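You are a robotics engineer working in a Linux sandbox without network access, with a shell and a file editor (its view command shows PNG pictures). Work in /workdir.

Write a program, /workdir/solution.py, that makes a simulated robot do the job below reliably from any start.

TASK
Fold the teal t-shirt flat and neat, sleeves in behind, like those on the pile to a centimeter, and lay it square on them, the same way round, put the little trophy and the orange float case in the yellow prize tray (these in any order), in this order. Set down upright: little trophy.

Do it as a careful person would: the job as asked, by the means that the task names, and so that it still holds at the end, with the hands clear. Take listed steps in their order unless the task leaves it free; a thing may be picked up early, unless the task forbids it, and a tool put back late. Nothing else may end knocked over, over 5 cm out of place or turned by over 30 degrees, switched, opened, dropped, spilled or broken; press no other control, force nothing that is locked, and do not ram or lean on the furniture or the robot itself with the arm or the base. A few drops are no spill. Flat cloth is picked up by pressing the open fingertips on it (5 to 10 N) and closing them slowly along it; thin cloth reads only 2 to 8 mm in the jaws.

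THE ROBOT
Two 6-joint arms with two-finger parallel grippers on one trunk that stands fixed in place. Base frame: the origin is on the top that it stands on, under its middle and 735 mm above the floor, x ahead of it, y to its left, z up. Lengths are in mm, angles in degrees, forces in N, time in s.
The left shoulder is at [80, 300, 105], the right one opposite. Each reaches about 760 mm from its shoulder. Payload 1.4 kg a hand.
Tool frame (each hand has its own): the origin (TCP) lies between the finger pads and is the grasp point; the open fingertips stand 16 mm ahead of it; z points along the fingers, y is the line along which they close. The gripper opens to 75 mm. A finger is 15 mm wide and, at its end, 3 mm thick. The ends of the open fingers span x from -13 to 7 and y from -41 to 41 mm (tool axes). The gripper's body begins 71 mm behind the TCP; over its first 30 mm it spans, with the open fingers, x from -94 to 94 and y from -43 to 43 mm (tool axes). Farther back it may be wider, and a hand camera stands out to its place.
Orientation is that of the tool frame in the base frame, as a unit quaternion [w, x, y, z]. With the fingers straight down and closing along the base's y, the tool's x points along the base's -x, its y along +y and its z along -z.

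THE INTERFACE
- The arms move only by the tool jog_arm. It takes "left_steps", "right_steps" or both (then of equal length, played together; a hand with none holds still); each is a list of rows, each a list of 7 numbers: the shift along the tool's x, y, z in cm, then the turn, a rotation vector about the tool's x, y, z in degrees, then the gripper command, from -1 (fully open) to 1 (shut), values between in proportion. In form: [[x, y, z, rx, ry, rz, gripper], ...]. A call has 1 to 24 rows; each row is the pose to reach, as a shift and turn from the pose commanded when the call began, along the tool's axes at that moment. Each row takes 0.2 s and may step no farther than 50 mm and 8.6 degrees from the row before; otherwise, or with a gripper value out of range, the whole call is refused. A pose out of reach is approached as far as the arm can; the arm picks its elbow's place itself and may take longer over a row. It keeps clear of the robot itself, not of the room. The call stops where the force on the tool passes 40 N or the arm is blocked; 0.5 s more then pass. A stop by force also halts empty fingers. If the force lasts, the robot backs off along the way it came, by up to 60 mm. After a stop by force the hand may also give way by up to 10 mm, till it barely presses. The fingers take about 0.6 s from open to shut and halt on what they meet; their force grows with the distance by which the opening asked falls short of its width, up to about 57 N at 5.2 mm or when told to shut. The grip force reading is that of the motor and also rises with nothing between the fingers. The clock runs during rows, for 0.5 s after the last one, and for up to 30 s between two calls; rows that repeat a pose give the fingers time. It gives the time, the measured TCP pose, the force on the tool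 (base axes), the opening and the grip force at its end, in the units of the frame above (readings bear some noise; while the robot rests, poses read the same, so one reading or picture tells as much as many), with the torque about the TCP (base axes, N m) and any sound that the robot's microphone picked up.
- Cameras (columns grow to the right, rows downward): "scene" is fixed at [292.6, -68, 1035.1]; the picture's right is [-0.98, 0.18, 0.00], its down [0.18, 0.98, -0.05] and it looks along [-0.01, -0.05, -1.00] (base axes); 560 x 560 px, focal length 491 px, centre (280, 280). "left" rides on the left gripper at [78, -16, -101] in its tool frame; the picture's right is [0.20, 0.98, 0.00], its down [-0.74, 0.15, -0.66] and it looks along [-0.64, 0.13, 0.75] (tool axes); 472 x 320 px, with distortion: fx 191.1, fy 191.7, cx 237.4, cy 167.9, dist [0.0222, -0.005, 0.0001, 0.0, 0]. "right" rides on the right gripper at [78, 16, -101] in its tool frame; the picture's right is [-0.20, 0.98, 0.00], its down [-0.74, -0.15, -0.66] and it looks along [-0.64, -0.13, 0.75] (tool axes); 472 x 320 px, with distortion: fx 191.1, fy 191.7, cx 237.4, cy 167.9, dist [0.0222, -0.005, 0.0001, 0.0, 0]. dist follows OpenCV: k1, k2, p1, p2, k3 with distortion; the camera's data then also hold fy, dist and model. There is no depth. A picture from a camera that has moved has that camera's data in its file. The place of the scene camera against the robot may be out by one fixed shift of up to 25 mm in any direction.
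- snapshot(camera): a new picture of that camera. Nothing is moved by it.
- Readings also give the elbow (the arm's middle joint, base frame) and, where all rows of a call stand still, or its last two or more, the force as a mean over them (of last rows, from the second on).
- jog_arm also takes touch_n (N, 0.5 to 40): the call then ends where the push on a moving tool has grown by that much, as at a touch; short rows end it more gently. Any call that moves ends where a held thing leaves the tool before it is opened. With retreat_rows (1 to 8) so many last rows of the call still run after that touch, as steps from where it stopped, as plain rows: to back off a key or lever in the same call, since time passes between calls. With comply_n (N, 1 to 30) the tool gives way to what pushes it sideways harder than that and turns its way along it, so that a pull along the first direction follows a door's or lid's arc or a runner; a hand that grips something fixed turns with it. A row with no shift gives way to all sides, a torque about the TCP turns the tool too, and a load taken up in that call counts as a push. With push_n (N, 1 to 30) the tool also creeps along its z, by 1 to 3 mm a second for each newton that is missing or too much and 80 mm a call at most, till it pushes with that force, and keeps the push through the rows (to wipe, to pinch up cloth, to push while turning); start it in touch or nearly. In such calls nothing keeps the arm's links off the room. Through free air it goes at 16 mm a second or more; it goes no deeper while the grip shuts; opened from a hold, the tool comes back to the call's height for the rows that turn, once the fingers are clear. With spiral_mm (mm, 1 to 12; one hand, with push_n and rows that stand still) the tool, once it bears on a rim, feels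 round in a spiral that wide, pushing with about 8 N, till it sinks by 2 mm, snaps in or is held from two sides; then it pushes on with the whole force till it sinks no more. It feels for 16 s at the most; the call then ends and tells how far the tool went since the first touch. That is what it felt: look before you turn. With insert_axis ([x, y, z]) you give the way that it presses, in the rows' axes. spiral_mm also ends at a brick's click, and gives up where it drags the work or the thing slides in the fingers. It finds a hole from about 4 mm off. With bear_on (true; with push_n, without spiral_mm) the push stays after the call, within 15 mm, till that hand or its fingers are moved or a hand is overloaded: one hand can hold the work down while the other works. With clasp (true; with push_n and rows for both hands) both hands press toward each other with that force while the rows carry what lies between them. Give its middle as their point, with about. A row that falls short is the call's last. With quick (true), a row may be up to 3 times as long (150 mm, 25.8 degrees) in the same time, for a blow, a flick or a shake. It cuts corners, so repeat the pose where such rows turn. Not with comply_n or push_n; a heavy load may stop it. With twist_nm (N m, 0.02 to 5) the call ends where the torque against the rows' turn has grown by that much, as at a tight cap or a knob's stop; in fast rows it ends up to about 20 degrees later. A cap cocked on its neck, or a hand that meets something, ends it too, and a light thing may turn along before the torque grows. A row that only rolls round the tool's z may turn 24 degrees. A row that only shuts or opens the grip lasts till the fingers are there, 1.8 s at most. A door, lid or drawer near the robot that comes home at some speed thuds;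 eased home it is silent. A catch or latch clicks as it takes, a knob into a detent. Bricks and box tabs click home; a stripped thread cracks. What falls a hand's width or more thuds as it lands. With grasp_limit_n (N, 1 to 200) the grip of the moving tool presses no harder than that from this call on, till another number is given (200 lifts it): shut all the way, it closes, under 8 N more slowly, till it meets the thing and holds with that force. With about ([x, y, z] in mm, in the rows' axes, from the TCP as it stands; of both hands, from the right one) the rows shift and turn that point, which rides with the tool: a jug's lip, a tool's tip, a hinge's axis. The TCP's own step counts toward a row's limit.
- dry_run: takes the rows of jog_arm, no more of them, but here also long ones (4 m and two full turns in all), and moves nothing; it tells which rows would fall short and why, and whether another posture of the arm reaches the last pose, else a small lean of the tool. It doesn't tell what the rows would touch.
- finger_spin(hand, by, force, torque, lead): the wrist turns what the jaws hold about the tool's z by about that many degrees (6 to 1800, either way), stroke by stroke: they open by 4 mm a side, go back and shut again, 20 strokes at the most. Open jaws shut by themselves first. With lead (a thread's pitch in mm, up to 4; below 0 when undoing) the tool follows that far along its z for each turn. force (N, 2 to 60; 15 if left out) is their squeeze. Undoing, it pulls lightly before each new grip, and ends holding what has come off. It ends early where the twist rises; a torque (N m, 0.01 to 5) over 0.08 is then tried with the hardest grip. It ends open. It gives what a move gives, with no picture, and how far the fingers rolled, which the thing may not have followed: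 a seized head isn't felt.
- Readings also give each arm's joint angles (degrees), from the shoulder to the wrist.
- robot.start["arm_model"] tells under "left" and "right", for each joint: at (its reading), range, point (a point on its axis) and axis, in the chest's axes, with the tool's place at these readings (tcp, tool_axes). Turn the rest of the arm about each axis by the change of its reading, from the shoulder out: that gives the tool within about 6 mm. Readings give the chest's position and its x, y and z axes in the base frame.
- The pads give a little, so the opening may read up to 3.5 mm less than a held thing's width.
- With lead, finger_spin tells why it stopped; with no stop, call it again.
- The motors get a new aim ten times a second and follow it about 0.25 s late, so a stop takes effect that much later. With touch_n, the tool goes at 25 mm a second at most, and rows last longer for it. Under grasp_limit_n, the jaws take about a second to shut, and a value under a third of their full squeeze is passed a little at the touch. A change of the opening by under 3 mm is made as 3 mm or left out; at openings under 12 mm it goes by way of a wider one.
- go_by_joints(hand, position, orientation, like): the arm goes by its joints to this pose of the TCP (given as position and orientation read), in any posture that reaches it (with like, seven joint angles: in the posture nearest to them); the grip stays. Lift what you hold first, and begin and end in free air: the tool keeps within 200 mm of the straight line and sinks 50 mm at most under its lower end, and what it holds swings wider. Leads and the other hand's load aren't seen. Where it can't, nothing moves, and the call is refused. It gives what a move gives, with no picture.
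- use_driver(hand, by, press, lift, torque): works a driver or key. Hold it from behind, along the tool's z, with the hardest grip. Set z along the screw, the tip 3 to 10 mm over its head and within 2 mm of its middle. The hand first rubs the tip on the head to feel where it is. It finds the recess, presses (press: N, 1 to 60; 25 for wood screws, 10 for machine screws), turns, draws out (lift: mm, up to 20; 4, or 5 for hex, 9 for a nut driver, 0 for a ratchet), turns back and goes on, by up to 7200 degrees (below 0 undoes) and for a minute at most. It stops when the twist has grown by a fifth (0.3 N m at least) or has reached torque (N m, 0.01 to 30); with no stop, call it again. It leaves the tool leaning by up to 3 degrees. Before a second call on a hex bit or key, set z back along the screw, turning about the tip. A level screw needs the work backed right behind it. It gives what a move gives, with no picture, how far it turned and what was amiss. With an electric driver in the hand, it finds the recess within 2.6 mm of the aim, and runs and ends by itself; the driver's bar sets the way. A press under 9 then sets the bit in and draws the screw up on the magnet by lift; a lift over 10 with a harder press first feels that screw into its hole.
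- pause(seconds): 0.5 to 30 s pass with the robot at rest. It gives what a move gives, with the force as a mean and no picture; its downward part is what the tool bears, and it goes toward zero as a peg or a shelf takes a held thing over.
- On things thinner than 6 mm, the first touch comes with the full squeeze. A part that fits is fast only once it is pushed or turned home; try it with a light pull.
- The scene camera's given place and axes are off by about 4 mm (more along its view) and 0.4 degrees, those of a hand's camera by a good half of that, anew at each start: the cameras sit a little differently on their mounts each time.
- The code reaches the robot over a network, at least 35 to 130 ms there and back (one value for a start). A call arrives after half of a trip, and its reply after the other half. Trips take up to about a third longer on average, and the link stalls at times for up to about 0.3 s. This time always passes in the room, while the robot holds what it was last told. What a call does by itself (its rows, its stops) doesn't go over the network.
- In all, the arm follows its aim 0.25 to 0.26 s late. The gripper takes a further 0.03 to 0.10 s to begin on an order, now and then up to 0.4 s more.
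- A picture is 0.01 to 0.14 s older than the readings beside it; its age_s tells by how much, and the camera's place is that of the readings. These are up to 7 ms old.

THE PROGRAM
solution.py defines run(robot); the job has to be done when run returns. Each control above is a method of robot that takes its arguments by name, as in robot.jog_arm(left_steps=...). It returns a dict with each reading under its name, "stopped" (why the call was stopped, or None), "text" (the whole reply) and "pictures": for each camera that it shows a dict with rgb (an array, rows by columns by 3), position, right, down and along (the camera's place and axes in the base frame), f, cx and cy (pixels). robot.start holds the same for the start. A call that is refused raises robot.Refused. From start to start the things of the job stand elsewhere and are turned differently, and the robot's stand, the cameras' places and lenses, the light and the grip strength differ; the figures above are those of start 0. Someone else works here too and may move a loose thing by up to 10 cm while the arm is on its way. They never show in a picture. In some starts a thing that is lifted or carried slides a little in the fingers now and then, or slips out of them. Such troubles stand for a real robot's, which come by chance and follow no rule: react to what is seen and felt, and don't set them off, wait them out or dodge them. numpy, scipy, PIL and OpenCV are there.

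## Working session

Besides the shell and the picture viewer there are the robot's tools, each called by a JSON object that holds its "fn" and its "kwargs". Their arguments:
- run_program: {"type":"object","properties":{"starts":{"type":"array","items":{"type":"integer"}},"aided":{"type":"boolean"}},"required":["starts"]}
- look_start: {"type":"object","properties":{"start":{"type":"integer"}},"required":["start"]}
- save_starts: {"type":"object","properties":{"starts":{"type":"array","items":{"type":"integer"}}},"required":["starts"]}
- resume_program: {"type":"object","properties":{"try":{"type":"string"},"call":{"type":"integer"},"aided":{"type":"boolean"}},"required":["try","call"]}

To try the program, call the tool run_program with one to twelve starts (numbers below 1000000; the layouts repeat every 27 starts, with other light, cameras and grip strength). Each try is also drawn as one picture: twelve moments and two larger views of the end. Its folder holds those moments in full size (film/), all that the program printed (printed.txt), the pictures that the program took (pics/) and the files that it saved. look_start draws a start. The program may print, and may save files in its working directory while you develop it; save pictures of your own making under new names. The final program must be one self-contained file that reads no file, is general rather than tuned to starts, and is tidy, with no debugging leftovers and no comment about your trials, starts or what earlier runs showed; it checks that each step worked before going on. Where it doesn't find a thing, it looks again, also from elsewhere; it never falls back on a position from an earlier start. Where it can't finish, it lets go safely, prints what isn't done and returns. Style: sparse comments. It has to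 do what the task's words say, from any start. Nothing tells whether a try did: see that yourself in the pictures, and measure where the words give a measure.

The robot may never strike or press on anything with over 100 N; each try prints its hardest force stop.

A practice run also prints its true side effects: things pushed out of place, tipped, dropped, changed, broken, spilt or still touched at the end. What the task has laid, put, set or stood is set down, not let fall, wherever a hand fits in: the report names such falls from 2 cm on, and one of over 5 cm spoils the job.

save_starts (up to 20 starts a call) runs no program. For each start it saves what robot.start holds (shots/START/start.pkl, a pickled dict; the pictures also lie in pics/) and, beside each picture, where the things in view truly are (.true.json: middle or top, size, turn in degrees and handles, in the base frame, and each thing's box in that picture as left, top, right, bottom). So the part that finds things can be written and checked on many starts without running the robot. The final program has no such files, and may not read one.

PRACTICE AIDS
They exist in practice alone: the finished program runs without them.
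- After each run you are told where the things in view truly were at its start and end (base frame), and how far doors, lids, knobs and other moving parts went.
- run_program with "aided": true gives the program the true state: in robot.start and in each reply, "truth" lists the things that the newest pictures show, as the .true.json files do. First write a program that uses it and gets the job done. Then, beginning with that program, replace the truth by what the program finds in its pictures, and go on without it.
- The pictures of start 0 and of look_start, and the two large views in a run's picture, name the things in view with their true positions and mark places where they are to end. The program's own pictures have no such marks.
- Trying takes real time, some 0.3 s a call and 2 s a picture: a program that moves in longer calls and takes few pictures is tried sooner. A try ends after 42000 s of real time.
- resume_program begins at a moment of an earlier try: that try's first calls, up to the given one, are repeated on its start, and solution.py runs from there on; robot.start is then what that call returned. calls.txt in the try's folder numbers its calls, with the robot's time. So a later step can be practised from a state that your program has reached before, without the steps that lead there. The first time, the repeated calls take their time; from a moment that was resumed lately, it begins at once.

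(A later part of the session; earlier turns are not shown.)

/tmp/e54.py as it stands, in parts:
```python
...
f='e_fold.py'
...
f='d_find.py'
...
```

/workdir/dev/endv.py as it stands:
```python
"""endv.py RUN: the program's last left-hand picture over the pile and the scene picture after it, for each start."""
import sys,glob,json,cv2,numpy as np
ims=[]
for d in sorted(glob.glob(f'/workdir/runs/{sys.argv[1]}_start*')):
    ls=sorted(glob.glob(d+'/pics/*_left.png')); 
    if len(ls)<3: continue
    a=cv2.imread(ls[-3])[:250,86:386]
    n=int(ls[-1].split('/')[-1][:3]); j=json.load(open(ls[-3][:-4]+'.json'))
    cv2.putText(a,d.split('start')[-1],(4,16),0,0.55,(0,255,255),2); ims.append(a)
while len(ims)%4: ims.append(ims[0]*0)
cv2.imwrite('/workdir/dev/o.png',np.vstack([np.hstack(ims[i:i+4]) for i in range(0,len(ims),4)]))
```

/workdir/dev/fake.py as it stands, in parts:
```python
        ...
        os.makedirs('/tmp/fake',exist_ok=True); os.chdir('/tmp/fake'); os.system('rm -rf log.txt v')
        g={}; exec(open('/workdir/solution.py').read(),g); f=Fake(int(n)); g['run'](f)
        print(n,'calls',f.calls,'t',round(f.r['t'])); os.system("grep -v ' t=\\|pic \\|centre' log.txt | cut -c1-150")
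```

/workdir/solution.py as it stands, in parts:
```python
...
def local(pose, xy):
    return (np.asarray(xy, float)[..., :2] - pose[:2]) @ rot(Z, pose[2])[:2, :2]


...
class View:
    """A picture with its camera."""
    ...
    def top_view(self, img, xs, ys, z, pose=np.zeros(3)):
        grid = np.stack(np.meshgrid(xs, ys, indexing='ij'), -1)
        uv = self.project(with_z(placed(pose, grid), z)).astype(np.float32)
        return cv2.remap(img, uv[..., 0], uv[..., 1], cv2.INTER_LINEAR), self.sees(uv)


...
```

{"fn": "run_program", "kwargs": {"starts": [1012,1013,1014,1015,1016,1017,1018,1019,1020,1021,1022,1023], "aided": false}}

```text
start 1012: the program ran to its end; ended at 342 s after 305 calls; force stops 0; side effects: none; picture: runs/069_start1012/film.png
truly, at the start (base frame, mm): teal t-shirt middle [353.0, -114.0, 2.0], its own corners (two of the hem, then the upper outer ends) [[583.0, 54.0, 2.0], [586.0, -278.0, 2.0], [240.0, -367.0, 3.0], [236.0, 137.0, 3.0]], the middle of its top edge [150.0, -116.0, 2.0], 100% lying open; little trophy middle [445.0, -415.0, 26.0], turned 154.0 degrees; derby tray top [265.0, -459.0, 4.0], turned 89.0 degrees; orange float case middle [520.0, -470.0, 11.0], turned -55.0 degrees; folded teal t-shirt middle [383.0, 281.0, 31.0], turned 84.0 degrees; folded teal t-shirt middle [385.0, 283.0, 10.0], turned 82.0 degrees; sinker tin middle [352.0, 455.0, 8.0], turned 90.0 degrees; spoon case middle [442.0, 457.0, 8.0], turned 82.0 degrees; yellow prize tray middle [265.0, -459.0, 14.0], turned 89.0 degrees; jig case middle [532.0, 460.0, 8.0], turned 96.0 degrees; flat box left back ear middle [355.0, 541.0, 2.0], turned to 0.0 degrees (shut 90.0, open 0.0); flat box left side middle [449.0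, 541.0, 2.0], turned to 0.0 degrees (shut 90.0, open 0.0); flat box left front ear middle [545.0, 541.0, 2.0], turned to -0.0 degrees (shut 90.0, open 0.0); flat box left lid wing middle [263.0, 551.0, 2.0], turned to 0.0 degrees (shut 90.0, open 0.0); flat box back wall middle [354.0, 655.0, 2.0], turned to -0.0 degrees (shut 90.0, open 0.0); flat box middle [449.0, 655.0, 2.0], turned 90.0 degrees
truly, at the end (base frame, mm): teal t-shirt middle [392.0, 281.0, 53.0], its own corners (two of the hem, then the upper outer ends) [[314.0, 256.0, 50.0], [327.0, 338.0, 53.0], [365.0, 254.0, 50.0], [360.0, 332.0, 54.0]], the middle of its top edge [273.0, 303.0, 43.0], 30% lying open; little trophy middle [299.0, -456.0, 30.0], turned 178.0 degrees; derby tray top [265.0, -459.0, 4.0], turned 89.0 degrees; orange float case middle [238.0, -456.0, 15.0], turned -2.0 degrees; yellow prize tray middle [265.0, -459.0, 14.0], turned 89.0 degrees; flat box left lid wing middle [263.0, 551.0, 2.0], turned to 0.0 degrees (shut 90.0, open 0.0); box leaflet middle [53.0, 655.0, 133.0], turned 90.0 degrees; sinker tin middle [352.0, 455.0, 8.0], turned 90.0 degrees; flat box lid flap middle [181.0, 655.0, 2.0], turned to 0.0 degrees (shut 90.0, open 0.0); flat box left back ear middle [355.0, 541.0, 2.0], turned to 0.0 degrees (shut 90.0, open 0.0); flat box lid middle [265.0, 655.0, 2.0], turned to -0.0 degrees (shut 90.0, open 0.0); flat box back wall middle [354.0, 655.0, 2.0], turned to -0.0 degrees (shut 90.0, open 0.0); spoon case middle [442.0, 457.0, 8.0], turned 82.0 degrees; folded teal t-shirt middle [383.0, 281.0, 31.0], turned 84.0 degrees; flat box left side middle [449.0, 541.0, 2.0], turned to 0.0 degrees (shut 90.0, open 0.0); folded teal t-shirt middle [385.0,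 283.0, 10.0], turned 82.0 degrees
truly, parts that move: flat box left back ear turns from 90 (shut) to 0 (open) degrees: 0 at the start, 0 to 0 on the way, 0 at the end; flat box left side turns from 90 (shut) to 0 (open) degrees: 0 at the start, 0 to 0 on the way, 0 at the end; flat box left front ear turns from 90 (shut) to 0 (open) degrees: -0 at the start, -0 to -0 on the way, -0 at the end; flat box left lid wing turns from 90 (shut) to 0 (open) degrees: 0 at the start, 0 to 0 on the way, 0 at the end; flat box back wall turns from 90 (shut) to 0 (open) degrees: -0 at the start, -0 to -0 on the way, -0 at the end; flat box lid turns from 90 (shut) to 0 (open) degrees: -0 at the start, -0 to -0 on the way, -0 at the end; flat box lid flap turns from 90 (shut) to 0 (open) degrees: 0 at the start, 0 to 0 on the way, 0 at the end; flat box front wall turns from 90 (shut) to 0 (open) degrees: -0 at the start, -0 to -0 on the way, -0 at the end

start 1013: the program ran to its end; ended at 329 s after 294 calls; force stops 0; side effects: none; picture: runs/069_start1013/film.png
truly, at the start (base frame, mm): teal t-shirt middle [382.0, -64.0, 2.0], its own corners (two of the hem, then the upper outer ends) [[615.0, 101.0, 2.0], [612.0, -232.0, 2.0], [265.0, -315.0, 3.0], [269.0, 189.0, 3.0]], the middle of its top edge [179.0, -62.0, 2.0], 100% lying open; little trophy middle [369.0, -313.0, 26.0], turned -45.0 degrees; derby tray top [239.0, -419.0, 4.0], turned 85.0 degrees; orange float case middle [508.0, -315.0, 11.0], turned -89.0 degrees; folded teal t-shirt middle [345.0, 338.0, 31.0], turned 94.0 degrees; folded teal t-shirt middle [344.0, 333.0, 10.0], turned 92.0 degrees; yellow prize tray middle [239.0, -419.0, 14.0], turned 85.0 degrees;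 spoon case middle [392.0, 507.0, 8.0], turned 82.0 degrees; sinker tin middle [302.0, 505.0, 8.0], turned 90.0 degrees; jig case middle [482.0, 510.0, 8.0], turned 96.0 degrees; flat box left side middle [399.0, 591.0, 2.0], turned to 0.0 degrees (shut 90.0, open 0.0); flat box left front ear middle [495.0, 591.0, 2.0], turned to -0.0 degrees (shut 90.0, open 0.0); flat box middle [399.0, 705.0, 2.0], turned 90.0 degrees; flat box front wall middle [493.0, 705.0, 2.0], turned to -0.0 degrees (shut 90.0, open 0.0); flat box wall top middle [519.0, 705.0, 2.0], turned to -0.0 degrees (shut 90.0, open 0.0); flat box inner wall middle [544.0, 705.0, 2.0], turned to 0.0 degrees (shut 90.0, open 0.0)
truly, at the end (base frame, mm): teal t-shirt middle [358.0, 338.0, 54.0], its own corners (two of the hem, then the upper outer ends) [[282.0, 312.0, 50.0], [278.0, 349.0, 51.0], [360.0, 300.0, 51.0], [325.0, 382.0, 55.0]], the middle of its top edge [240.0, 337.0, 43.0], 28% lying open; little trophy middle [244.0, -402.0, 30.0], turned -92.0 degrees; derby tray top [238.0, -415.0, 4.0], turned 84.0 degrees; orange float case middle [203.0, -406.0, 15.0], turned -80.0 degrees; yellow prize tray middle [238.0, -415.0, 14.0], turned 84.0 degrees; folded teal t-shirt middle [345.0, 338.0, 31.0], turned 94.0 degrees; folded teal t-shirt middle [344.0, 333.0, 10.0], turned 92.0 degrees
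truly, parts that move: flat box left side turns from 90 (shut) to 0 (open) degrees: 0 at the start, 0 to 0 on the way, 0 at the end; flat box left front ear turns from 90 (shut) to 0 (open) degrees: -0 at the start, -0 to -0 on the way, -0 at the end; flat box front wall turns from 90 (shut) to 0 (open) degrees: -0 at the start, -0 to -0 on the way, -0 at the end; flat box wall top turns from 90 (shut) to 0 (open) degrees: -0 at the start, -0 to -0 on the way, -0 at the end; flat box inner wall turns from 90 (shut) to 0 (open) degrees: 0 at the start, 0 to 0 on the way, 0 at the end; flat box left lid wing turns from 90 (shut) to 0 (open) degrees: 0 at the start, 0 to 0 on the way, 0 at the end; flat box left back ear turns from 90 (shut) to 0 (open) degrees: 0 at the start, 0 to 0 on the way, 0 at the end; flat box lid turns from 90 (shut) to 0 (open) degrees: -0 at the start, -0 to -0 on the way, -0 at the end

start 1014: the program ran to its end; ended at 333 s after 298 calls; force stops 0; side effects: none; picture: runs/069_start1014/film.png
truly, at the start (base frame, mm): teal t-shirt middle [314.0, -121.0, 2.0], its own corners (two of the hem, then the upper outer ends) [[545.0, 46.0, 2.0], [546.0, -287.0, 2.0], [200.0, -373.0, 4.0], [199.0, 131.0, 3.0]], the middle of its top edge [111.0, -121.0, 2.0], 100% lying open; little trophy middle [478.0, -362.0, 26.0], turned 72.0 degrees; derby tray top [196.0, -431.0, 4.0], turned 87.0 degrees; orange float case middle [377.0, -485.0, 11.0], turned -107.0 degrees; folded teal t-shirt middle [396.0, 266.0, 31.0], turned 106.0 degrees; folded teal t-shirt middle [397.0, 258.0, 10.0], turned 104.0 degrees; jig case middle [432.0, 460.0, 8.0], turned 96.0 degrees; spoon case middle [342.0, 457.0, 8.0], turned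 82.0 degrees; yellow prize tray middle [196.0, -431.0, 14.0], turned 87.0 degrees; sinker tin middle [252.0, 455.0, 8.0], turned 90.0 degrees; flat box left side middle [349.0, 541.0, 2.0], turned to 0.0 degrees (shut 90.0, open 0.0); flat box left front ear middle [445.0, 541.0, 2.0], turned to -0.0 degrees (shut 90.0, open 0.0); flat box left back ear middle [255.0, 541.0, 2.0], turned to 0.0 degrees (shut 90.0, open 0.0); flat box left lid wing middle [163.0, 551.0, 2.0], turned to 0.0 degrees (shut 90.0, open 0.0); flat box front wall middle [443.0, 655.0, 2.0], turned to -0.0 degrees (shut 90.0, open 0.0); flat box middle [349.0, 655.0, 2.0], turned 90.0 degrees
truly, at the end (base frame, mm): teal t-shirt middle [408.0, 269.0, 54.0], its own corners (two of the hem, then the upper outer ends) [[350.0, 219.0, 50.0], [334.0, 271.0, 53.0], [412.0, 240.0, 51.0], [350.0, 297.0, 55.0]], the middle of its top edge [293.0, 235.0, 43.0], 29% lying open; little trophy middle [177.0, -427.0, 30.0], turned 86.0 degrees; derby tray top [196.0, -431.0, 4.0], turned 87.0 degrees; orange float case middle [230.0, -429.0, 15.0], turned -91.0 degrees; yellow prize tray middle [196.0, -431.0, 14.0], turned 87.0 degrees; sinker tin middle [252.0, 455.0, 8.0], turned 90.0 degrees; flat box left lid wing middle [163.0, 551.0, 2.0], turned to 0.0 degrees (shut 90.0, open 0.0); flat box left back ear middle [255.0, 541.0, 2.0], turned to 0.0 degrees (shut 90.0, open 0.0); spoon case middle [342.0, 457.0, 8.0], turned 82.0 degrees; flat box lid middle [165.0, 655.0, 2.0], turned to -0.0 degrees (shut 90.0, open 0.0); flat box left side middle [349.0, 541.0, 2.0], turned to 0.0 degrees (shut 90.0, open 0.0); flat box lid flap middle [81.0, 655.0, 2.0], turned to 0.0 degrees (shut 90.0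, open 0.0); box leaflet middle [-47.0, 655.0, 133.0], turned 90.0 degrees; jig case middle [432.0, 460.0, 8.0], turned 96.0 degrees; folded teal t-shirt middle [397.0, 258.0, 10.0], turned 104.0 degrees
truly, parts that move: flat box left side turns from 90 (shut) to 0 (open) degrees: 0 at the start, 0 to 0 on the way, 0 at the end; flat box left front ear turns from 90 (shut) to 0 (open) degrees: -0 at the start, -0 to -0 on the way, -0 at the end; flat box left back ear turns from 90 (shut) to 0 (open) degrees: 0 at the start, 0 to 0 on the way, 0 at the end; flat box left lid wing turns from 90 (shut) to 0 (open) degrees: 0 at the start, 0 to 0 on the way, 0 at the end; flat box front wall turns from 90 (shut) to 0 (open) degrees: -0 at the start, -0 to -0 on the way, -0 at the end; flat box lid turns from 90 (shut) to 0 (open) degrees: -0 at the start, -0 to -0 on the way, -0 at the end; flat box lid flap turns from 90 (shut) to 0 (open) degrees: 0 at the start, 0 to 0 on the way, 0 at the end; flat box back wall turns from 90 (shut) to 0 (open) degrees: -0 at the start, -0 to -0 on the way, -0 at the end

start 1015: the program ran to its end; ended at 314 s after 267 calls; force stops 0; side effects: none; picture: runs/069_start1015/film.png
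truly, at the start (base frame, mm): teal t-shirt middle [356.0, -60.0, 2.0], its own corners (two of the hem, then the upper outer ends) [[587.0, 107.0, 2.0], [587.0, -226.0, 2.0], [241.0, -312.0, 3.0], [241.0, 192.0, 3.0]], the middle of its top edge [153.0, -60.0, 2.0], 100% lying open; little trophy middle [422.0, -282.0, 26.0], turned 106.0 degrees; orange float case middle [503.0, -276.0, 11.0], turned 30.0 degrees; folded teal t-shirt middle [287.0, 323.0, 31.0], turned 89.0 degrees; folded teal t-shirt middle [289.0, 322.0, 10.0], turned 86.0 degrees; yellow prize tray middle [270.0, -409.0, 14.0], turned 95.0 degrees; spoon case middle [392.0, 507.0, 8.0], turned 82.0 degrees; sinker tin middle [302.0, 505.0, 8.0], turned 90.0 degrees; jig case middle [482.0, 510.0, 8.0], turned 96.0 degrees; flat box left side middle [399.0, 591.0, 2.0], turned to 0.0 degrees (shut 90.0, open 0.0); flat box left front ear middle [495.0, 591.0, 2.0], turned to -0.0 degrees (shut 90.0, open 0.0); flat box middle [399.0, 705.0, 2.0], turned 90.0 degrees; flat box front wall middle [493.0, 705.0, 2.0], turned to -0.0 degrees (shut 90.0, open 0.0); flat box wall top middle [519.0, 705.0, 2.0], turned to -0.0 degrees (shut 90.0, open 0.0); flat box inner wall middle [544.0, 705.0, 2.0], turned to 0.0 degrees (shut 90.0, open 0.0)
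truly, at the end (base frame, mm): teal t-shirt middle [299.0, 322.0, 55.0], its own corners (two of the hem, then the upper outer ends) [[229.0, 307.0, 50.0], [227.0, 330.0, 53.0], [305.0, 314.0, 53.0], [250.0, 372.0, 59.0]], the middle of its top edge [183.0, 319.0, 43.0], 27% lying open; little trophy middle [307.0, -403.0, 30.0], turned 95.0 degrees; derby tray top [270.0, -409.0, 4.0], turned 95.0 degrees; orange float case middle [248.0, -408.0, 15.0], turned 6.0 degrees; yellow prize tray middle [270.0, -409.0, 14.0], turned 95.0 degrees; folded teal t-shirt middle [289.0, 322.0, 10.0], turned 86.0 degrees
truly, parts that move: flat box left side turns from 90 (shut) to 0 (open) degrees: 0 at the start, 0 to 0 on the way, 0 at the end; flat box left front ear turns from 90 (shut) to 0 (open) degrees: -0 at the start, -0 to -0 on the way, -0 at the end; flat box front wall turns from 90 (shut) to 0 (open) degrees: -0 at the start, -0 to -0 on the way, -0 at the end; flat box wall top turns from 90 (shut) to 0 (open) degrees: -0 at the start, -0 to -0 on the way, -0 at the end; flat box inner wall turns from 90 (shut) to 0 (open) degrees: 0 at the start, 0 to 0 on the way, 0 at the end; flat box left lid wing turns from 90 (shut) to 0 (open) degrees: 0 at the start, 0 to 0 on the way, 0 at the end; flat box left back ear turns from 90 (shut) to 0 (open) degrees: 0 at the start, 0 to 0 on the way, 0 at the end; flat box lid flap turns from 90 (shut) to 0 (open) degrees: 0 at the start, 0 to 0 on the way, 0 at the end

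start 1016: the program ran to its end; ended at 332 s after 273 calls; force stops 0; side effects: none; picture: runs/069_start1016/film.png
truly, at the start (base frame, mm): teal t-shirt middle [293.0, 34.0, 2.0], its own corners (two of the hem, then the upper outer ends) [[524.0, 201.0, 2.0], [524.0, -132.0, 2.0], [178.0, -218.0, 3.0], [178.0, 286.0, 3.0]], the middle of its top edge [90.0, 34.0, 2.0], 100% lying open; little trophy middle [392.0, -277.0, 26.0], turned 141.0 degrees; derby tray top [230.0, -303.0, 4.0], turned 98.0 degrees; orange float case middle [493.0, -213.0, 11.0], turned 75.0 degrees; folded teal t-shirt middle [398.0, 437.0, 31.0], turned 100.0 degrees; folded teal t-shirt middle [399.0, 427.0, 10.0], turned 98.0 degrees; yellow prize tray middle [230.0, -303.0, 14.0], turned 98.0 degrees; jig case middle [432.0, 610.0, 8.0], turned 96.0 degrees; flat box left front ear middle [445.0, 691.0, 2.0], turned to -0.0 degrees (shut 90.0, open 0.0)
truly, at the end (base frame, mm): teal t-shirt middle [413.0, 437.0, 54.0], its own corners (two of the hem, then the upper outer ends) [[336.0, 404.0, 55.0], [332.0, 452.0, 50.0], [381.0, 383.0, 56.0], [396.0, 462.0, 48.0]], the middle of its top edge [301.0, 418.0, 43.0], 28% lying open; little trophy middle [271.0, -297.0, 30.0], turned -173.0 degrees; derby tray top [230.0, -303.0, 4.0], turned 98.0 degrees; orange float case middle [210.0, -308.0, 15.0], turned -24.0 degrees; yellow prize tray middle [230.0, -303.0, 14.0], turned 98.0 degrees; folded teal t-shirt middle [398.0, 437.0, 31.0], turned 100.0 degrees; folded teal t-shirt middle [399.0, 427.0, 10.0], turned 98.0 degrees
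truly, parts that move: flat box left front ear turns from 90 (shut) to 0 (open) degrees: -0 at the start, -0 to -0 on the way, -0 at the end; flat box left lid wing turns from 90 (shut) to 0 (open) degrees: 0 at the start, 0 to 0 on the way, 0 at the end; flat box left back ear turns from 90 (shut) to 0 (open) degrees: 0 at the start, 0 to 0 on the way, 0 at the end; flat box left side turns from 90 (shut) to 0 (open) degrees: 0 at the start, 0 to 0 on the way, 0 at the end; flat box lid turns from 90 (shut) to 0 (open) degrees: -0 at the start, -0 to -0 on the way, -0 at the end; flat box back wall turns from 90 (shut) to 0 (open) degrees: -0 at the start, -0 to -0 on the way, -0 at the end; flat box lid flap turns from 90 (shut) to 0 (open) degrees: 0 at the start, 0 to 0 on the way, 0 at the end; flat box front wall turns from 90 (shut) to 0 (open) degrees: -0 at the start, -0 to -0 on the way, -0 at the end

start 1017: the program ran to its end; ended at 306 s after 272 calls; force stops 0; side effects: none; picture: runs/069_start1017/film.png
truly, at the start (base frame, mm): teal t-shirt middle [306.0, -60.0, 2.0], its own corners (two of the hem, then the upper outer ends) [[537.0, 107.0, 2.0], [537.0, -226.0, 2.0], [191.0, -312.0, 3.0], [191.0, 192.0, 3.0]], the middle of its top edge [103.0, -60.0, 2.0], 100% lying open; little trophy middle [436.0, -314.0, 26.0], turned -127.0 degrees; derby tray top [242.0, -403.0, 4.0], turned 106.0 degrees; orange float case middle [496.0, -420.0, 11.0], turned 12.0 degrees; folded teal t-shirt middle [322.0, 330.0, 31.0], turned 101.0 degrees; folded teal t-shirt middle [322.0, 321.0, 10.0], turned 98.0 degrees; jig case middle [432.0, 510.0, 8.0], turned 96.0 degrees; spoon case middle [342.0, 507.0, 8.0], turned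 82.0 degrees; yellow prize tray middle [242.0, -403.0, 14.0], turned 106.0 degrees; flat box left front ear middle [445.0, 591.0, 2.0], turned to -0.0 degrees (shut 90.0, open 0.0); flat box left side middle [349.0, 591.0, 2.0], turned to 0.0 degrees (shut 90.0, open 0.0); flat box front wall middle [443.0, 705.0, 2.0], turned to -0.0 degrees (shut 90.0, open 0.0); flat box middle [349.0, 705.0, 2.0], turned 90.0 degrees; flat box wall top middle [469.0, 705.0, 2.0], turned to -0.0 degrees (shut 90.0, open 0.0); flat box inner wall middle [494.0, 705.0, 2.0], turned to 0.0 degrees (shut 90.0, open 0.0)
truly, at the end (base frame, mm): teal t-shirt middle [335.0, 333.0, 55.0], its own corners (two of the hem, then the upper outer ends) [[262.0, 296.0, 51.0], [248.0, 335.0, 57.0], [335.0, 297.0, 49.0], [295.0, 372.0, 56.0]], the middle of its top edge [223.0, 318.0, 45.0], 27% lying open; little trophy middle [276.0, -393.0, 30.0], turned -72.0 degrees; derby tray top [242.0, -403.0, 4.0], turned 106.0 degrees; orange float case middle [218.0, -409.0, 15.0], turned 17.0 degrees; yellow prize tray middle [242.0, -403.0, 14.0], turned 106.0 degrees; folded teal t-shirt middle [322.0, 330.0, 31.0], turned 101.0 degrees; folded teal t-shirt middle [322.0, 321.0, 10.0], turned 98.0 degrees; box leaflet middle [-47.0, 705.0, 133.0], turned 90.0 degrees
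truly, parts that move: flat box left front ear turns from 90 (shut) to 0 (open) degrees: -0 at the start, -0 to -0 on the way, -0 at the end; flat box left side turns from 90 (shut) to 0 (open) degrees: 0 at the start, 0 to 0 on the way, 0 at the end; flat box front wall turns from 90 (shut) to 0 (open) degrees: -0 at the start, -0 to -0 on the way, -0 at the end; flat box wall top turns from 90 (shut) to 0 (open) degrees: -0 at the start, -0 to -0 on the way, -0 at the end; flat box inner wall turns from 90 (shut) to 0 (open) degrees: 0 at the start, 0 to 0 on the way, 0 at the end; flat box left lid wing turns from 90 (shut) to 0 (open) degrees: 0 at the start, 0 to 0 on the way, 0 at the end; flat box lid turns from 90 (shut) to 0 (open) degrees: -0 at the start, -0 to -0 on the way, -0 at the end; flat box lid flap turns from 90 (shut) to 0 (open) degrees: 0 at the start, 0 to 0 on the way, 0 at the end

start 1018: the program ran to its end; ended at 348 s after 307 calls; force stops 0; side effects: none; picture: runs/069_start1018/film.png
truly, at the start (base frame, mm): teal t-shirt middle [406.0, 40.0, 2.0], its own corners (two of the hem, then the upper outer ends) [[637.0, 207.0, 2.0], [637.0, -126.0, 2.0], [291.0, -212.0, 3.0], [291.0, 292.0, 3.0]], the middle of its top edge [203.0, 40.0, 2.0], 100% lying open; little trophy middle [418.0, -235.0, 26.0], turned -44.0 degrees; derby tray top [295.0, -324.0, 4.0], turned 88.0 degrees; orange float case middle [537.0, -214.0, 11.0], turned 116.0 degrees; yellow prize tray middle [295.0, -324.0, 14.0], turned 88.0 degrees; folded teal t-shirt middle [418.0, 436.0, 31.0], turned 88.0 degrees; folded teal t-shirt middle [420.0, 435.0, 10.0], turned 86.0 degrees; spoon case middle [442.0, 607.0, 8.0], turned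 82.0 degrees; jig case middle [532.0, 610.0, 8.0], turned 96.0 degrees; flat box left side middle [449.0, 691.0, 2.0], turned to 0.0 degrees (shut 90.0, open 0.0); flat box left front ear middle [545.0, 691.0, 2.0], turned to -0.0 degrees (shut 90.0, open 0.0)
truly, at the end (base frame, mm): teal t-shirt middle [432.0, 431.0, 55.0], its own corners (two of the hem, then the upper outer ends) [[344.0, 420.0, 50.0], [361.0, 470.0, 50.0], [382.0, 404.0, 57.0], [445.0, 416.0, 48.0]], the middle of its top edge [317.0, 430.0, 44.0], 29% lying open; little trophy middle [331.0, -331.0, 30.0], turned -1.0 degrees; derby tray top [295.0, -324.0, 4.0], turned 88.0 degrees; orange float case middle [292.0, -325.0, 15.0], turned 87.0 degrees; yellow prize tray middle [295.0, -324.0, 14.0], turned 88.0 degrees; folded teal t-shirt middle [418.0, 436.0, 31.0], turned 88.0 degrees; folded teal t-shirt middle [420.0, 435.0, 10.0], turned 86.0 degrees
truly, parts that move: flat box left side turns from 90 (shut) to 0 (open) degrees: 0 at the start, 0 to 0 on the way, 0 at the end; flat box left front ear turns from 90 (shut) to 0 (open) degrees: -0 at the start, -0 to -0 on the way, -0 at the end; flat box lid flap turns from 90 (shut) to 0 (open) degrees: 0 at the start, 0 to 0 on the way, 0 at the end; flat box left back ear turns from 90 (shut) to 0 (open) degrees: 0 at the start, 0 to 0 on the way, 0 at the end; flat box left lid wing turns from 90 (shut) to 0 (open) degrees: 0 at the start, 0 to 0 on the way, 0 at the end; flat box lid turns from 90 (shut) to 0 (open) degrees: -0 at the start, -0 to -0 on the way, -0 at the end; flat box back wall turns from 90 (shut) to 0 (open) degrees: -0 at the start, -0 to -0 on the way, -0 at the end; flat box front wall turns from 90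 (shut) to 0 (open) degrees: -0 at the start, -0 to -0 on the way, -0 at the end

start 1019: the program ran to its end; ended at 300 s after 259 calls; force stops 0; side effects: none; picture: runs/069_start1019/film.png
truly, at the start (base frame, mm): teal t-shirt middle [369.0, 33.0, 2.0], its own corners (two of the hem, then the upper outer ends) [[597.0, 205.0, 2.0], [604.0, -128.0, 2.0], [260.0, -222.0, 3.0], [248.0, 283.0, 3.0]], the middle of its top edge [166.0, 28.0, 2.0], 100% lying open; little trophy middle [464.0, -251.0, 26.0], turned 54.0 degrees; derby tray top [350.0, -281.0, 4.0], turned 88.0 degrees; orange float case middle [537.0, -281.0, 11.0], turned -127.0 degrees; yellow prize tray middle [350.0, -281.0, 14.0], turned 88.0 degrees; folded teal t-shirt middle [514.0, 445.0, 31.0], turned 88.0 degrees; folded teal t-shirt middle [515.0, 444.0, 10.0], turned 85.0 degrees; spoon case middle [442.0, 607.0, 8.0], turned 82.0 degrees; jig case middle [532.0, 610.0, 8.0], turned 96.0 degrees; flat box left side middle [449.0, 691.0, 2.0], turned to 0.0 degrees (shut 90.0, open 0.0); flat box left front ear middle [545.0, 691.0, 2.0], turned to -0.0 degrees (shut 90.0, open 0.0)
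truly, at the end (base frame, mm): teal t-shirt middle [533.0, 443.0, 55.0], its own corners (two of the hem, then the upper outer ends) [[438.0, 417.0, 48.0], [458.0, 461.0, 50.0], [494.0, 396.0, 59.0], [555.0, 457.0, 46.0]], the middle of its top edge [419.0, 436.0, 45.0], 27% lying open; little trophy middle [390.0, -281.0, 30.0], turned 89.0 degrees; derby tray top [350.0, -281.0, 4.0], turned 88.0 degrees; orange float case middle [332.0, -280.0, 15.0], turned 176.0 degrees; yellow prize tray middle [350.0, -281.0, 14.0], turned 88.0 degrees; folded teal t-shirt middle [514.0, 445.0, 31.0], turned 88.0 degrees; folded teal t-shirt middle [515.0, 444.0, 10.0], turned 85.0 degrees
truly, parts that move: flat box left side turns from 90 (shut) to 0 (open) degrees: 0 at the start, 0 to 0 on the way, 0 at the end; flat box left front ear turns from 90 (shut) to 0 (open) degrees: -0 at the start, -0 to -0 on the way, -0 at the end; flat box lid flap turns from 90 (shut) to 0 (open) degrees: 0 at the start, 0 to 0 on the way, 0 at the end; flat box left lid wing turns from 90 (shut) to 0 (open) degrees: 0 at the start, 0 to 0 on the way, 0 at the end; flat box left back ear turns from 90 (shut) to 0 (open) degrees: 0 at the start, 0 to 0 on the way, 0 at the end; flat box lid turns from 90 (shut) to 0 (open) degrees: -0 at the start, -0 to -0 on the way, -0 at the end; flat box back wall turns from 90 (shut) to 0 (open) degrees: -0 at the start, -0 to -0 on the way, -0 at the end; flat box front wall turns from 90 (shut) to 0 (open) degrees: -0 at the start, -0 to -0 on the way, -0 at the end

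start 1020: the program ran to its end; ended at 298 s after 270 calls; force stops 0; side effects: none; picture: runs/069_start1020/film.png
truly, at the start (base frame, mm): teal t-shirt middle [356.0, 40.0, 2.0], its own corners (two of the hem, then the upper outer ends) [[587.0, 207.0, 2.0], [587.0, -126.0, 2.0], [241.0, -212.0, 3.0], [241.0, 292.0, 3.0]], the middle of its top edge [153.0, 40.0, 2.0], 100% lying open; little trophy middle [449.0, -319.0, 26.0], turned 80.0 degrees; derby tray top [274.0, -295.0, 4.0], turned 70.0 degrees; orange float case middle [452.0, -225.0, 11.0], turned 92.0 degrees; folded teal t-shirt middle [431.0, 411.0, 31.0], turned 106.0 degrees; folded teal t-shirt middle [433.0, 402.0, 10.0], turned 103.0 degrees; yellow prize tray middle [274.0, -295.0, 14.0], turned 70.0 degrees; spoon case middle [392.0, 607.0, 8.0], turned 82.0 degrees; jig case middle [482.0, 610.0, 8.0], turned 96.0 degrees; flat box left side middle [399.0, 691.0, 2.0], turned to 0.0 degrees (shut 90.0, open 0.0); flat box left front ear middle [495.0, 691.0, 2.0], turned to -0.0 degrees (shut 90.0, open 0.0)
truly, at the end (base frame, mm): teal t-shirt middle [445.0, 414.0, 55.0], its own corners (two of the hem, then the upper outer ends) [[366.0, 370.0, 55.0], [363.0, 432.0, 52.0], [407.0, 363.0, 65.0], [465.0, 426.0, 51.0]], the middle of its top edge [330.0, 385.0, 43.0], 28% lying open; little trophy middle [309.0, -307.0, 30.0], turned 69.0 degrees; derby tray top [274.0, -295.0, 4.0], turned 70.0 degrees; orange float case middle [270.0, -293.0, 15.0], turned 70.0 degrees; yellow prize tray middle [274.0, -295.0, 14.0], turned 70.0 degrees; folded teal t-shirt middle [431.0, 411.0, 31.0], turned 106.0 degrees; folded teal t-shirt middle [433.0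, 402.0, 10.0], turned 103.0 degrees
truly, parts that move: flat box left side turns from 90 (shut) to 0 (open) degrees: 0 at the start, 0 to 0 on the way, 0 at the end; flat box left front ear turns from 90 (shut) to 0 (open) degrees: -0 at the start, -0 to -0 on the way, -0 at the end; flat box lid turns from 90 (shut) to 0 (open) degrees: -0 at the start, -0 to -0 on the way, -0 at the end; flat box lid flap turns from 90 (shut) to 0 (open) degrees: 0 at the start, 0 to 0 on the way, 0 at the end; flat box left back ear turns from 90 (shut) to 0 (open) degrees: 0 at the start, 0 to 0 on the way, 0 at the end; flat box back wall turns from 90 (shut) to 0 (open) degrees: -0 at the start, -0 to -0 on the way, -0 at the end; flat box left lid wing turns from 90 (shut) to 0 (open) degrees: 0 at the start, 0 to 0 on the way, 0 at the end; flat box front wall turns from 90 (shut) to 0 (open) degrees: -0 at the start, -0 to -0 on the way, -0 at the end

start 1021: the program ran to its end; ended at 306 s after 273 calls; force stops 0; side effects: none; picture: runs/069_start1021/film.png
truly, at the start (base frame, mm): teal t-shirt middle [356.0, -60.0, 2.0], its own corners (two of the hem, then the upper outer ends) [[587.0, 107.0, 2.0], [587.0, -226.0, 2.0], [241.0, -312.0, 3.0], [241.0, 192.0, 3.0]], the middle of its top edge [153.0, -60.0, 2.0], 100% lying open; little trophy middle [410.0, -284.0, 26.0], turned -33.0 degrees; derby tray top [340.0, -401.0, 4.0], turned 94.0 degrees; orange float case middle [563.0, -421.0, 11.0], turned -57.0 degrees; folded teal t-shirt middle [429.0, 322.0, 31.0], turned 96.0 degrees; folded teal t-shirt middle [429.0, 315.0, 10.0], turned 93.0 degrees; spoon case middle [392.0, 507.0, 8.0], turned 82.0 degrees; jig case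 middle [482.0, 510.0, 8.0], turned 96.0 degrees; sinker tin middle [302.0, 505.0, 8.0], turned 90.0 degrees; yellow prize tray middle [340.0, -401.0, 14.0], turned 94.0 degrees; flat box left side middle [399.0, 591.0, 2.0], turned to 0.0 degrees (shut 90.0, open 0.0); flat box left front ear middle [495.0, 591.0, 2.0], turned to -0.0 degrees (shut 90.0, open 0.0); flat box middle [399.0, 705.0, 2.0], turned 90.0 degrees; flat box back wall middle [304.0, 705.0, 2.0], turned to -0.0 degrees (shut 90.0, open 0.0); flat box front wall middle [493.0, 705.0, 2.0], turned to -0.0 degrees (shut 90.0, open 0.0); flat box wall top middle [519.0, 705.0, 2.0], turned to -0.0 degrees (shut 90.0, open 0.0)
truly, at the end (base frame, mm): teal t-shirt middle [444.0, 323.0, 55.0], its own corners (two of the hem, then the upper outer ends) [[370.0, 305.0, 52.0], [368.0, 336.0, 48.0], [450.0, 297.0, 51.0], [399.0, 360.0, 55.0]], the middle of its top edge [328.0, 315.0, 43.0], 27% lying open; little trophy middle [371.0, -398.0, 30.0], turned 4.0 degrees; derby tray top [340.0, -401.0, 4.0], turned 94.0 degrees; orange float case middle [317.0, -403.0, 15.0], turned 5.0 degrees; sinker tin middle [302.0, 505.0, 8.0], turned 90.0 degrees; flat box left lid wing middle [213.0, 601.0, 2.0], turned to 0.0 degrees (shut 90.0, open 0.0); flat box left back ear middle [305.0, 591.0, 2.0], turned to 0.0 degrees (shut 90.0, open 0.0); yellow prize tray middle [340.0, -401.0, 14.0], turned 94.0 degrees; spoon case middle [392.0, 507.0, 8.0], turned 82.0 degrees; flat box lid middle [215.0, 705.0, 2.0], turned to -0.0 degrees (shut 90.0, open 0.0); box leaflet middle [3.0, 705.0, 133.0], turned 90.0 degrees; flat box lid flap middle [131.0, 705.0, 2.0], turned to 0.0 degrees (shut 90.0, open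 0.0); flat box left side middle [399.0, 591.0, 2.0], turned to 0.0 degrees (shut 90.0, open 0.0); flat box back wall middle [304.0, 705.0, 2.0], turned to -0.0 degrees (shut 90.0, open 0.0); folded teal t-shirt middle [429.0, 322.0, 31.0], turned 96.0 degrees; folded teal t-shirt middle [429.0, 315.0, 10.0], turned 93.0 degrees
truly, parts that move: flat box left side turns from 90 (shut) to 0 (open) degrees: 0 at the start, 0 to 0 on the way, 0 at the end; flat box left front ear turns from 90 (shut) to 0 (open) degrees: -0 at the start, -0 to -0 on the way, -0 at the end; flat box back wall turns from 90 (shut) to 0 (open) degrees: -0 at the start, -0 to -0 on the way, -0 at the end; flat box front wall turns from 90 (shut) to 0 (open) degrees: -0 at the start, -0 to -0 on the way, -0 at the end; flat box wall top turns from 90 (shut) to 0 (open) degrees: -0 at the start, -0 to -0 on the way, -0 at the end; flat box lid turns from 90 (shut) to 0 (open) degrees: -0 at the start, -0 to -0 on the way, -0 at the end; flat box left lid wing turns from 90 (shut) to 0 (open) degrees: 0 at the start, 0 to 0 on the way, 0 at the end; flat box left back ear turns from 90 (shut) to 0 (open) degrees: 0 at the start, 0 to 0 on the way, 0 at the end

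start 1022: the program ran to its end; ended at 313 s after 276 calls; force stops 0; side effects: none; picture: runs/069_start1022/film.png
truly, at the start (base frame, mm): teal t-shirt middle [306.0, -10.0, 2.0], its own corners (two of the hem, then the upper outer ends) [[537.0, 157.0, 2.0], [537.0, -176.0, 2.0], [191.0, -262.0, 3.0], [191.0, 242.0, 3.0]], the middle of its top edge [103.0, -10.0, 2.0], 100% lying open; little trophy middle [444.0, -355.0, 26.0], turned 144.0 degrees; derby tray top [270.0, -369.0, 4.0], turned 97.0 degrees; orange float case middle [529.0, -338.0, 11.0], turned -40.0 degrees; folded teal t-shirt middle [378.0, 389.0, 31.0], turned 107.0 degrees; folded teal t-shirt middle [379.0, 382.0, 10.0], turned 104.0 degrees; yellow prize tray middle [270.0, -369.0, 14.0], turned 97.0 degrees; spoon case middle [342.0, 557.0, 8.0], turned 82.0 degrees; jig case middle [432.0, 560.0, 8.0], turned 96.0 degrees; sinker tin middle [252.0, 555.0, 8.0], turned 90.0 degrees; flat box left side middle [349.0, 641.0, 2.0], turned to 0.0 degrees (shut 90.0, open 0.0); flat box left front ear middle [445.0, 641.0, 2.0], turned to -0.0 degrees (shut 90.0, open 0.0)
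truly, at the end (base frame, mm): teal t-shirt middle [398.0, 387.0, 55.0], its own corners (two of the hem, then the upper outer ends) [[331.0, 340.0, 56.0], [310.0, 378.0, 53.0], [406.0, 341.0, 56.0], [344.0, 427.0, 55.0]], the middle of its top edge [289.0, 357.0, 43.0], 27% lying open; little trophy middle [310.0, -367.0, 30.0], turned -176.0 degrees; derby tray top [270.0, -369.0, 4.0], turned 97.0 degrees; orange float case middle [250.0, -371.0, 15.0], turned 7.0 degrees; sinker tin middle [252.0, 555.0, 8.0], turned 90.0 degrees; yellow prize tray middle [270.0, -369.0, 14.0], turned 97.0 degrees; spoon case middle [342.0, 557.0, 8.0], turned 82.0 degrees; folded teal t-shirt middle [378.0, 389.0, 31.0], turned 107.0 degrees; folded teal t-shirt middle [379.0, 382.0, 10.0], turned 104.0 degrees; flat box left side middle [349.0, 641.0, 2.0], turned to 0.0 degrees (shut 90.0, open 0.0); jig case middle [432.0, 560.0, 8.0], turned 96.0 degrees; flat box left front ear middle [445.0, 641.0, 2.0], turned to -0.0 degrees (shut 90.0, open 0.0); flat box front wall middle [443.0, 755.0, 2.0], turned to -0.0 degrees (shut 90.0, open 0.0)
truly, parts that move: flat box left side turns from 90 (shut) to 0 (open) degrees: 0 at the start, 0 to 0 on the way, 0 at the end; flat box left front ear turns from 90 (shut) to 0 (open) degrees: -0 at the start, -0 to -0 on the way, -0 at the end; flat box front wall turns from 90 (shut) to 0 (open) degrees: -0 at the start, -0 to -0 on the way, -0 at the end; flat box left lid wing turns from 90 (shut) to 0 (open) degrees: 0 at the start, 0 to 0 on the way, 0 at the end; flat box left back ear turns from 90 (shut) to 0 (open) degrees: 0 at the start, 0 to 0 on the way, 0 at the end; flat box lid turns from 90 (shut) to 0 (open) degrees: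 -0 at the start, -0 to -0 on the way, -0 at the end; flat box back wall turns from 90 (shut) to 0 (open) degrees: -0 at the start, -0 to -0 on the way, -0 at the end; flat box lid flap turns from 90 (shut) to 0 (open) degrees: 0 at the start, 0 to 0 on the way, 0 at the end

start 1023: the program ran to its end; ended at 310 s after 276 calls; force stops 0; side effects: none; picture: runs/069_start1023/film.png
truly, at the start (base frame, mm): teal t-shirt middle [345.0, -10.0, 2.0], its own corners (two of the hem, then the upper outer ends) [[576.0, 157.0, 2.0], [576.0, -176.0, 2.0], [230.0, -262.0, 3.0], [230.0, 242.0, 3.0]], the middle of its top edge [142.0, -10.0, 2.0], 100% lying open; little trophy middle [467.0, -254.0, 26.0], turned 14.0 degrees; derby tray top [292.0, -375.0, 4.0], turned 90.0 degrees; orange float case middle [482.0, -381.0, 11.0], turned 121.0 degrees; folded teal t-shirt middle [367.0, 381.0, 31.0], turned 89.0 degrees; folded teal t-shirt middle [368.0, 379.0, 10.0], turned 86.0 degrees; yellow prize tray middle [292.0, -375.0, 14.0], turned 90.0 degrees; spoon case middle [392.0, 557.0, 8.0], turned 82.0 degrees; jig case middle [482.0, 560.0, 8.0], turned 96.0 degrees; flat box left side middle [399.0, 641.0, 2.0], turned to 0.0 degrees (shut 90.0, open 0.0); flat box left front ear middle [495.0, 641.0, 2.0], turned to -0.0 degrees (shut 90.0, open 0.0)
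truly, at the end (base frame, mm): teal t-shirt middle [384.0, 381.0, 55.0], its own corners (two of the hem, then the upper outer ends) [[310.0, 356.0, 52.0], [308.0, 401.0, 52.0], [370.0, 343.0, 51.0], [343.0, 425.0, 56.0]], the middle of its top edge [268.0, 383.0, 47.0], 28% lying open; little trophy middle [330.0, -370.0, 30.0], turned 1.0 degrees; derby tray top [292.0, -375.0, 4.0], turned 90.0 degrees; orange float case middle [270.0, -370.0, 15.0], turned -179.0 degrees; yellow prize tray middle [292.0, -375.0, 14.0], turned 90.0 degrees
truly, parts that move: flat box left side turns from 90 (shut) to 0 (open) degrees: 0 at the start, 0 to 0 on the way, 0 at the end; flat box left front ear turns from 90 (shut) to 0 (open) degrees: -0 at the start, -0 to -0 on the way, -0 at the end; flat box left lid wing turns from 90 (shut) to 0 (open) degrees: 0 at the start, 0 to 0 on the way, 0 at the end; flat box lid turns from 90 (shut) to 0 (open) degrees: -0 at the start, -0 to -0 on the way, -0 at the end; flat box lid flap turns from 90 (shut) to 0 (open) degrees: 0 at the start, 0 to 0 on the way, 0 at the end; flat box left back ear turns from 90 (shut) to 0 (open) degrees: 0 at the start, 0 to 0 on the way, 0 at the end; flat box back wall turns from 90 (shut) to 0 (open) degrees: -0 at the start, -0 to -0 on the way, -0 at the end; flat box right lid wing turns from 90 (shut) to 0 (open) degrees: 0 at the start, 0 to 0 on the way, 0 at the end
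```

```bash
cd /workdir; cmp solution.py dev/final_069.py && echo same; cat runs/069_start*/printed.txt | head; python3 dev/endv.py 069; cp dev/o.png dev/o2.png
cat > dev/meas.py <<'E'
import glob,json,cv2,numpy as np
exec(open('/workdir/solution.py').read())
PILE={1012:(383,281,84),1013:(345,338,94),1014:(396,266,106),1015:(287,323,89),1016:(398,437,100),1017:(322,330,101),1018:(418,436,88),1019:(514,445,88),1020:(431,411,106),1021:(429,322,96),1022:(378,389,107),1023:(367,381,89)}
SH={1012:(392,281,273,303),1013:(358,338,240,337),1014:(408,269,293,235),1015:(299,322,183,319),1016:(413,437,301,418),1017:(335,333,223,318),1018:(432,431,317,430),1019:(533,443,419,436),1020:(445,414,330,385),1021:(444,323,328,315),1022:(398,387,289,357),1023:(384,381,268,383)}
TRAYS={1012:(265,-459),1013:(238,-415),1014:(196,-431),1015:(270,-409),1016:(230,-303),1017:(242,-403),1018:(295,-324),1019:(350,-281),1020:(274,-295),1021:(340,-401),1022:(270,-369),1023:(292,-375)}
def load(f):
    j=json.load(open(f[:-4]+'.json')); j['rgb']=cv2.imread(f)[:,:,::-1].copy(); return View(j)
ims=[]
for s,p in PILE.items():
    pile=np.array([p[0],p[1],p[2]-90.])
    print(s,'centre',np.round(local(pile,SH[s][:2])),'neck',np.round(local(pile,SH[s][2:])))
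    d=f'/workdir/runs/069_start{s}'
    v=load(sorted(glob.glob(d+'/pics/*_scene.png'))[-1]); r=sorted(glob.glob(d+'/pics/*_right.png'))[-1]
    im,_=v.top_view(v.rgb,np.arange(-150,150,1.5),np.arange(-150,150,1.5),55,pile); im=im[:,:,::-1].copy()
    cv2.rectangle(im,(int((150-94.5)/1.5),int((150-114.5)/1.5)),(int((150+94.5)/1.5),int((150+114.5)/1.5)),(0,0,255),1)
    cv2.putText(im,str(s),(2,14),0,0.5,(0,255,255),2)
    ims.append(np.hstack([im,cv2.imread(r)[10:210,136:336]]))
cv2.imwrite('/workdir/dev/o.png',np.vstack([np.hstack(ims[i:i+3]) for i in range(0,12,3)]))
E
python3 dev/meas.py
```

```text
same
1012 centre [9. 1.] neck [-112.   10.]
1013 centre [13. -1.] neck [-105.    6.]
1014 centre [12. -0.] neck [-108.   -1.]
1015 centre [12. -1.] neck [-104.   -6.]
1016 centre [15. -3.] neck [-99.  -2.]
1017 centre [13.  0.] neck [-99.   7.]
1018 centre [14. -5.] neck [-101.  -10.]
1019 centre [19. -1.] neck [-95. -12.]
1020 centre [14. -1.] neck [-104.    3.]
1021 centre [15. -1.] neck [-101.    4.]
1022 centre [19. -8.] neck [-94.  -5.]
1023 centre [17.  0.] neck [-99.   0.]
```

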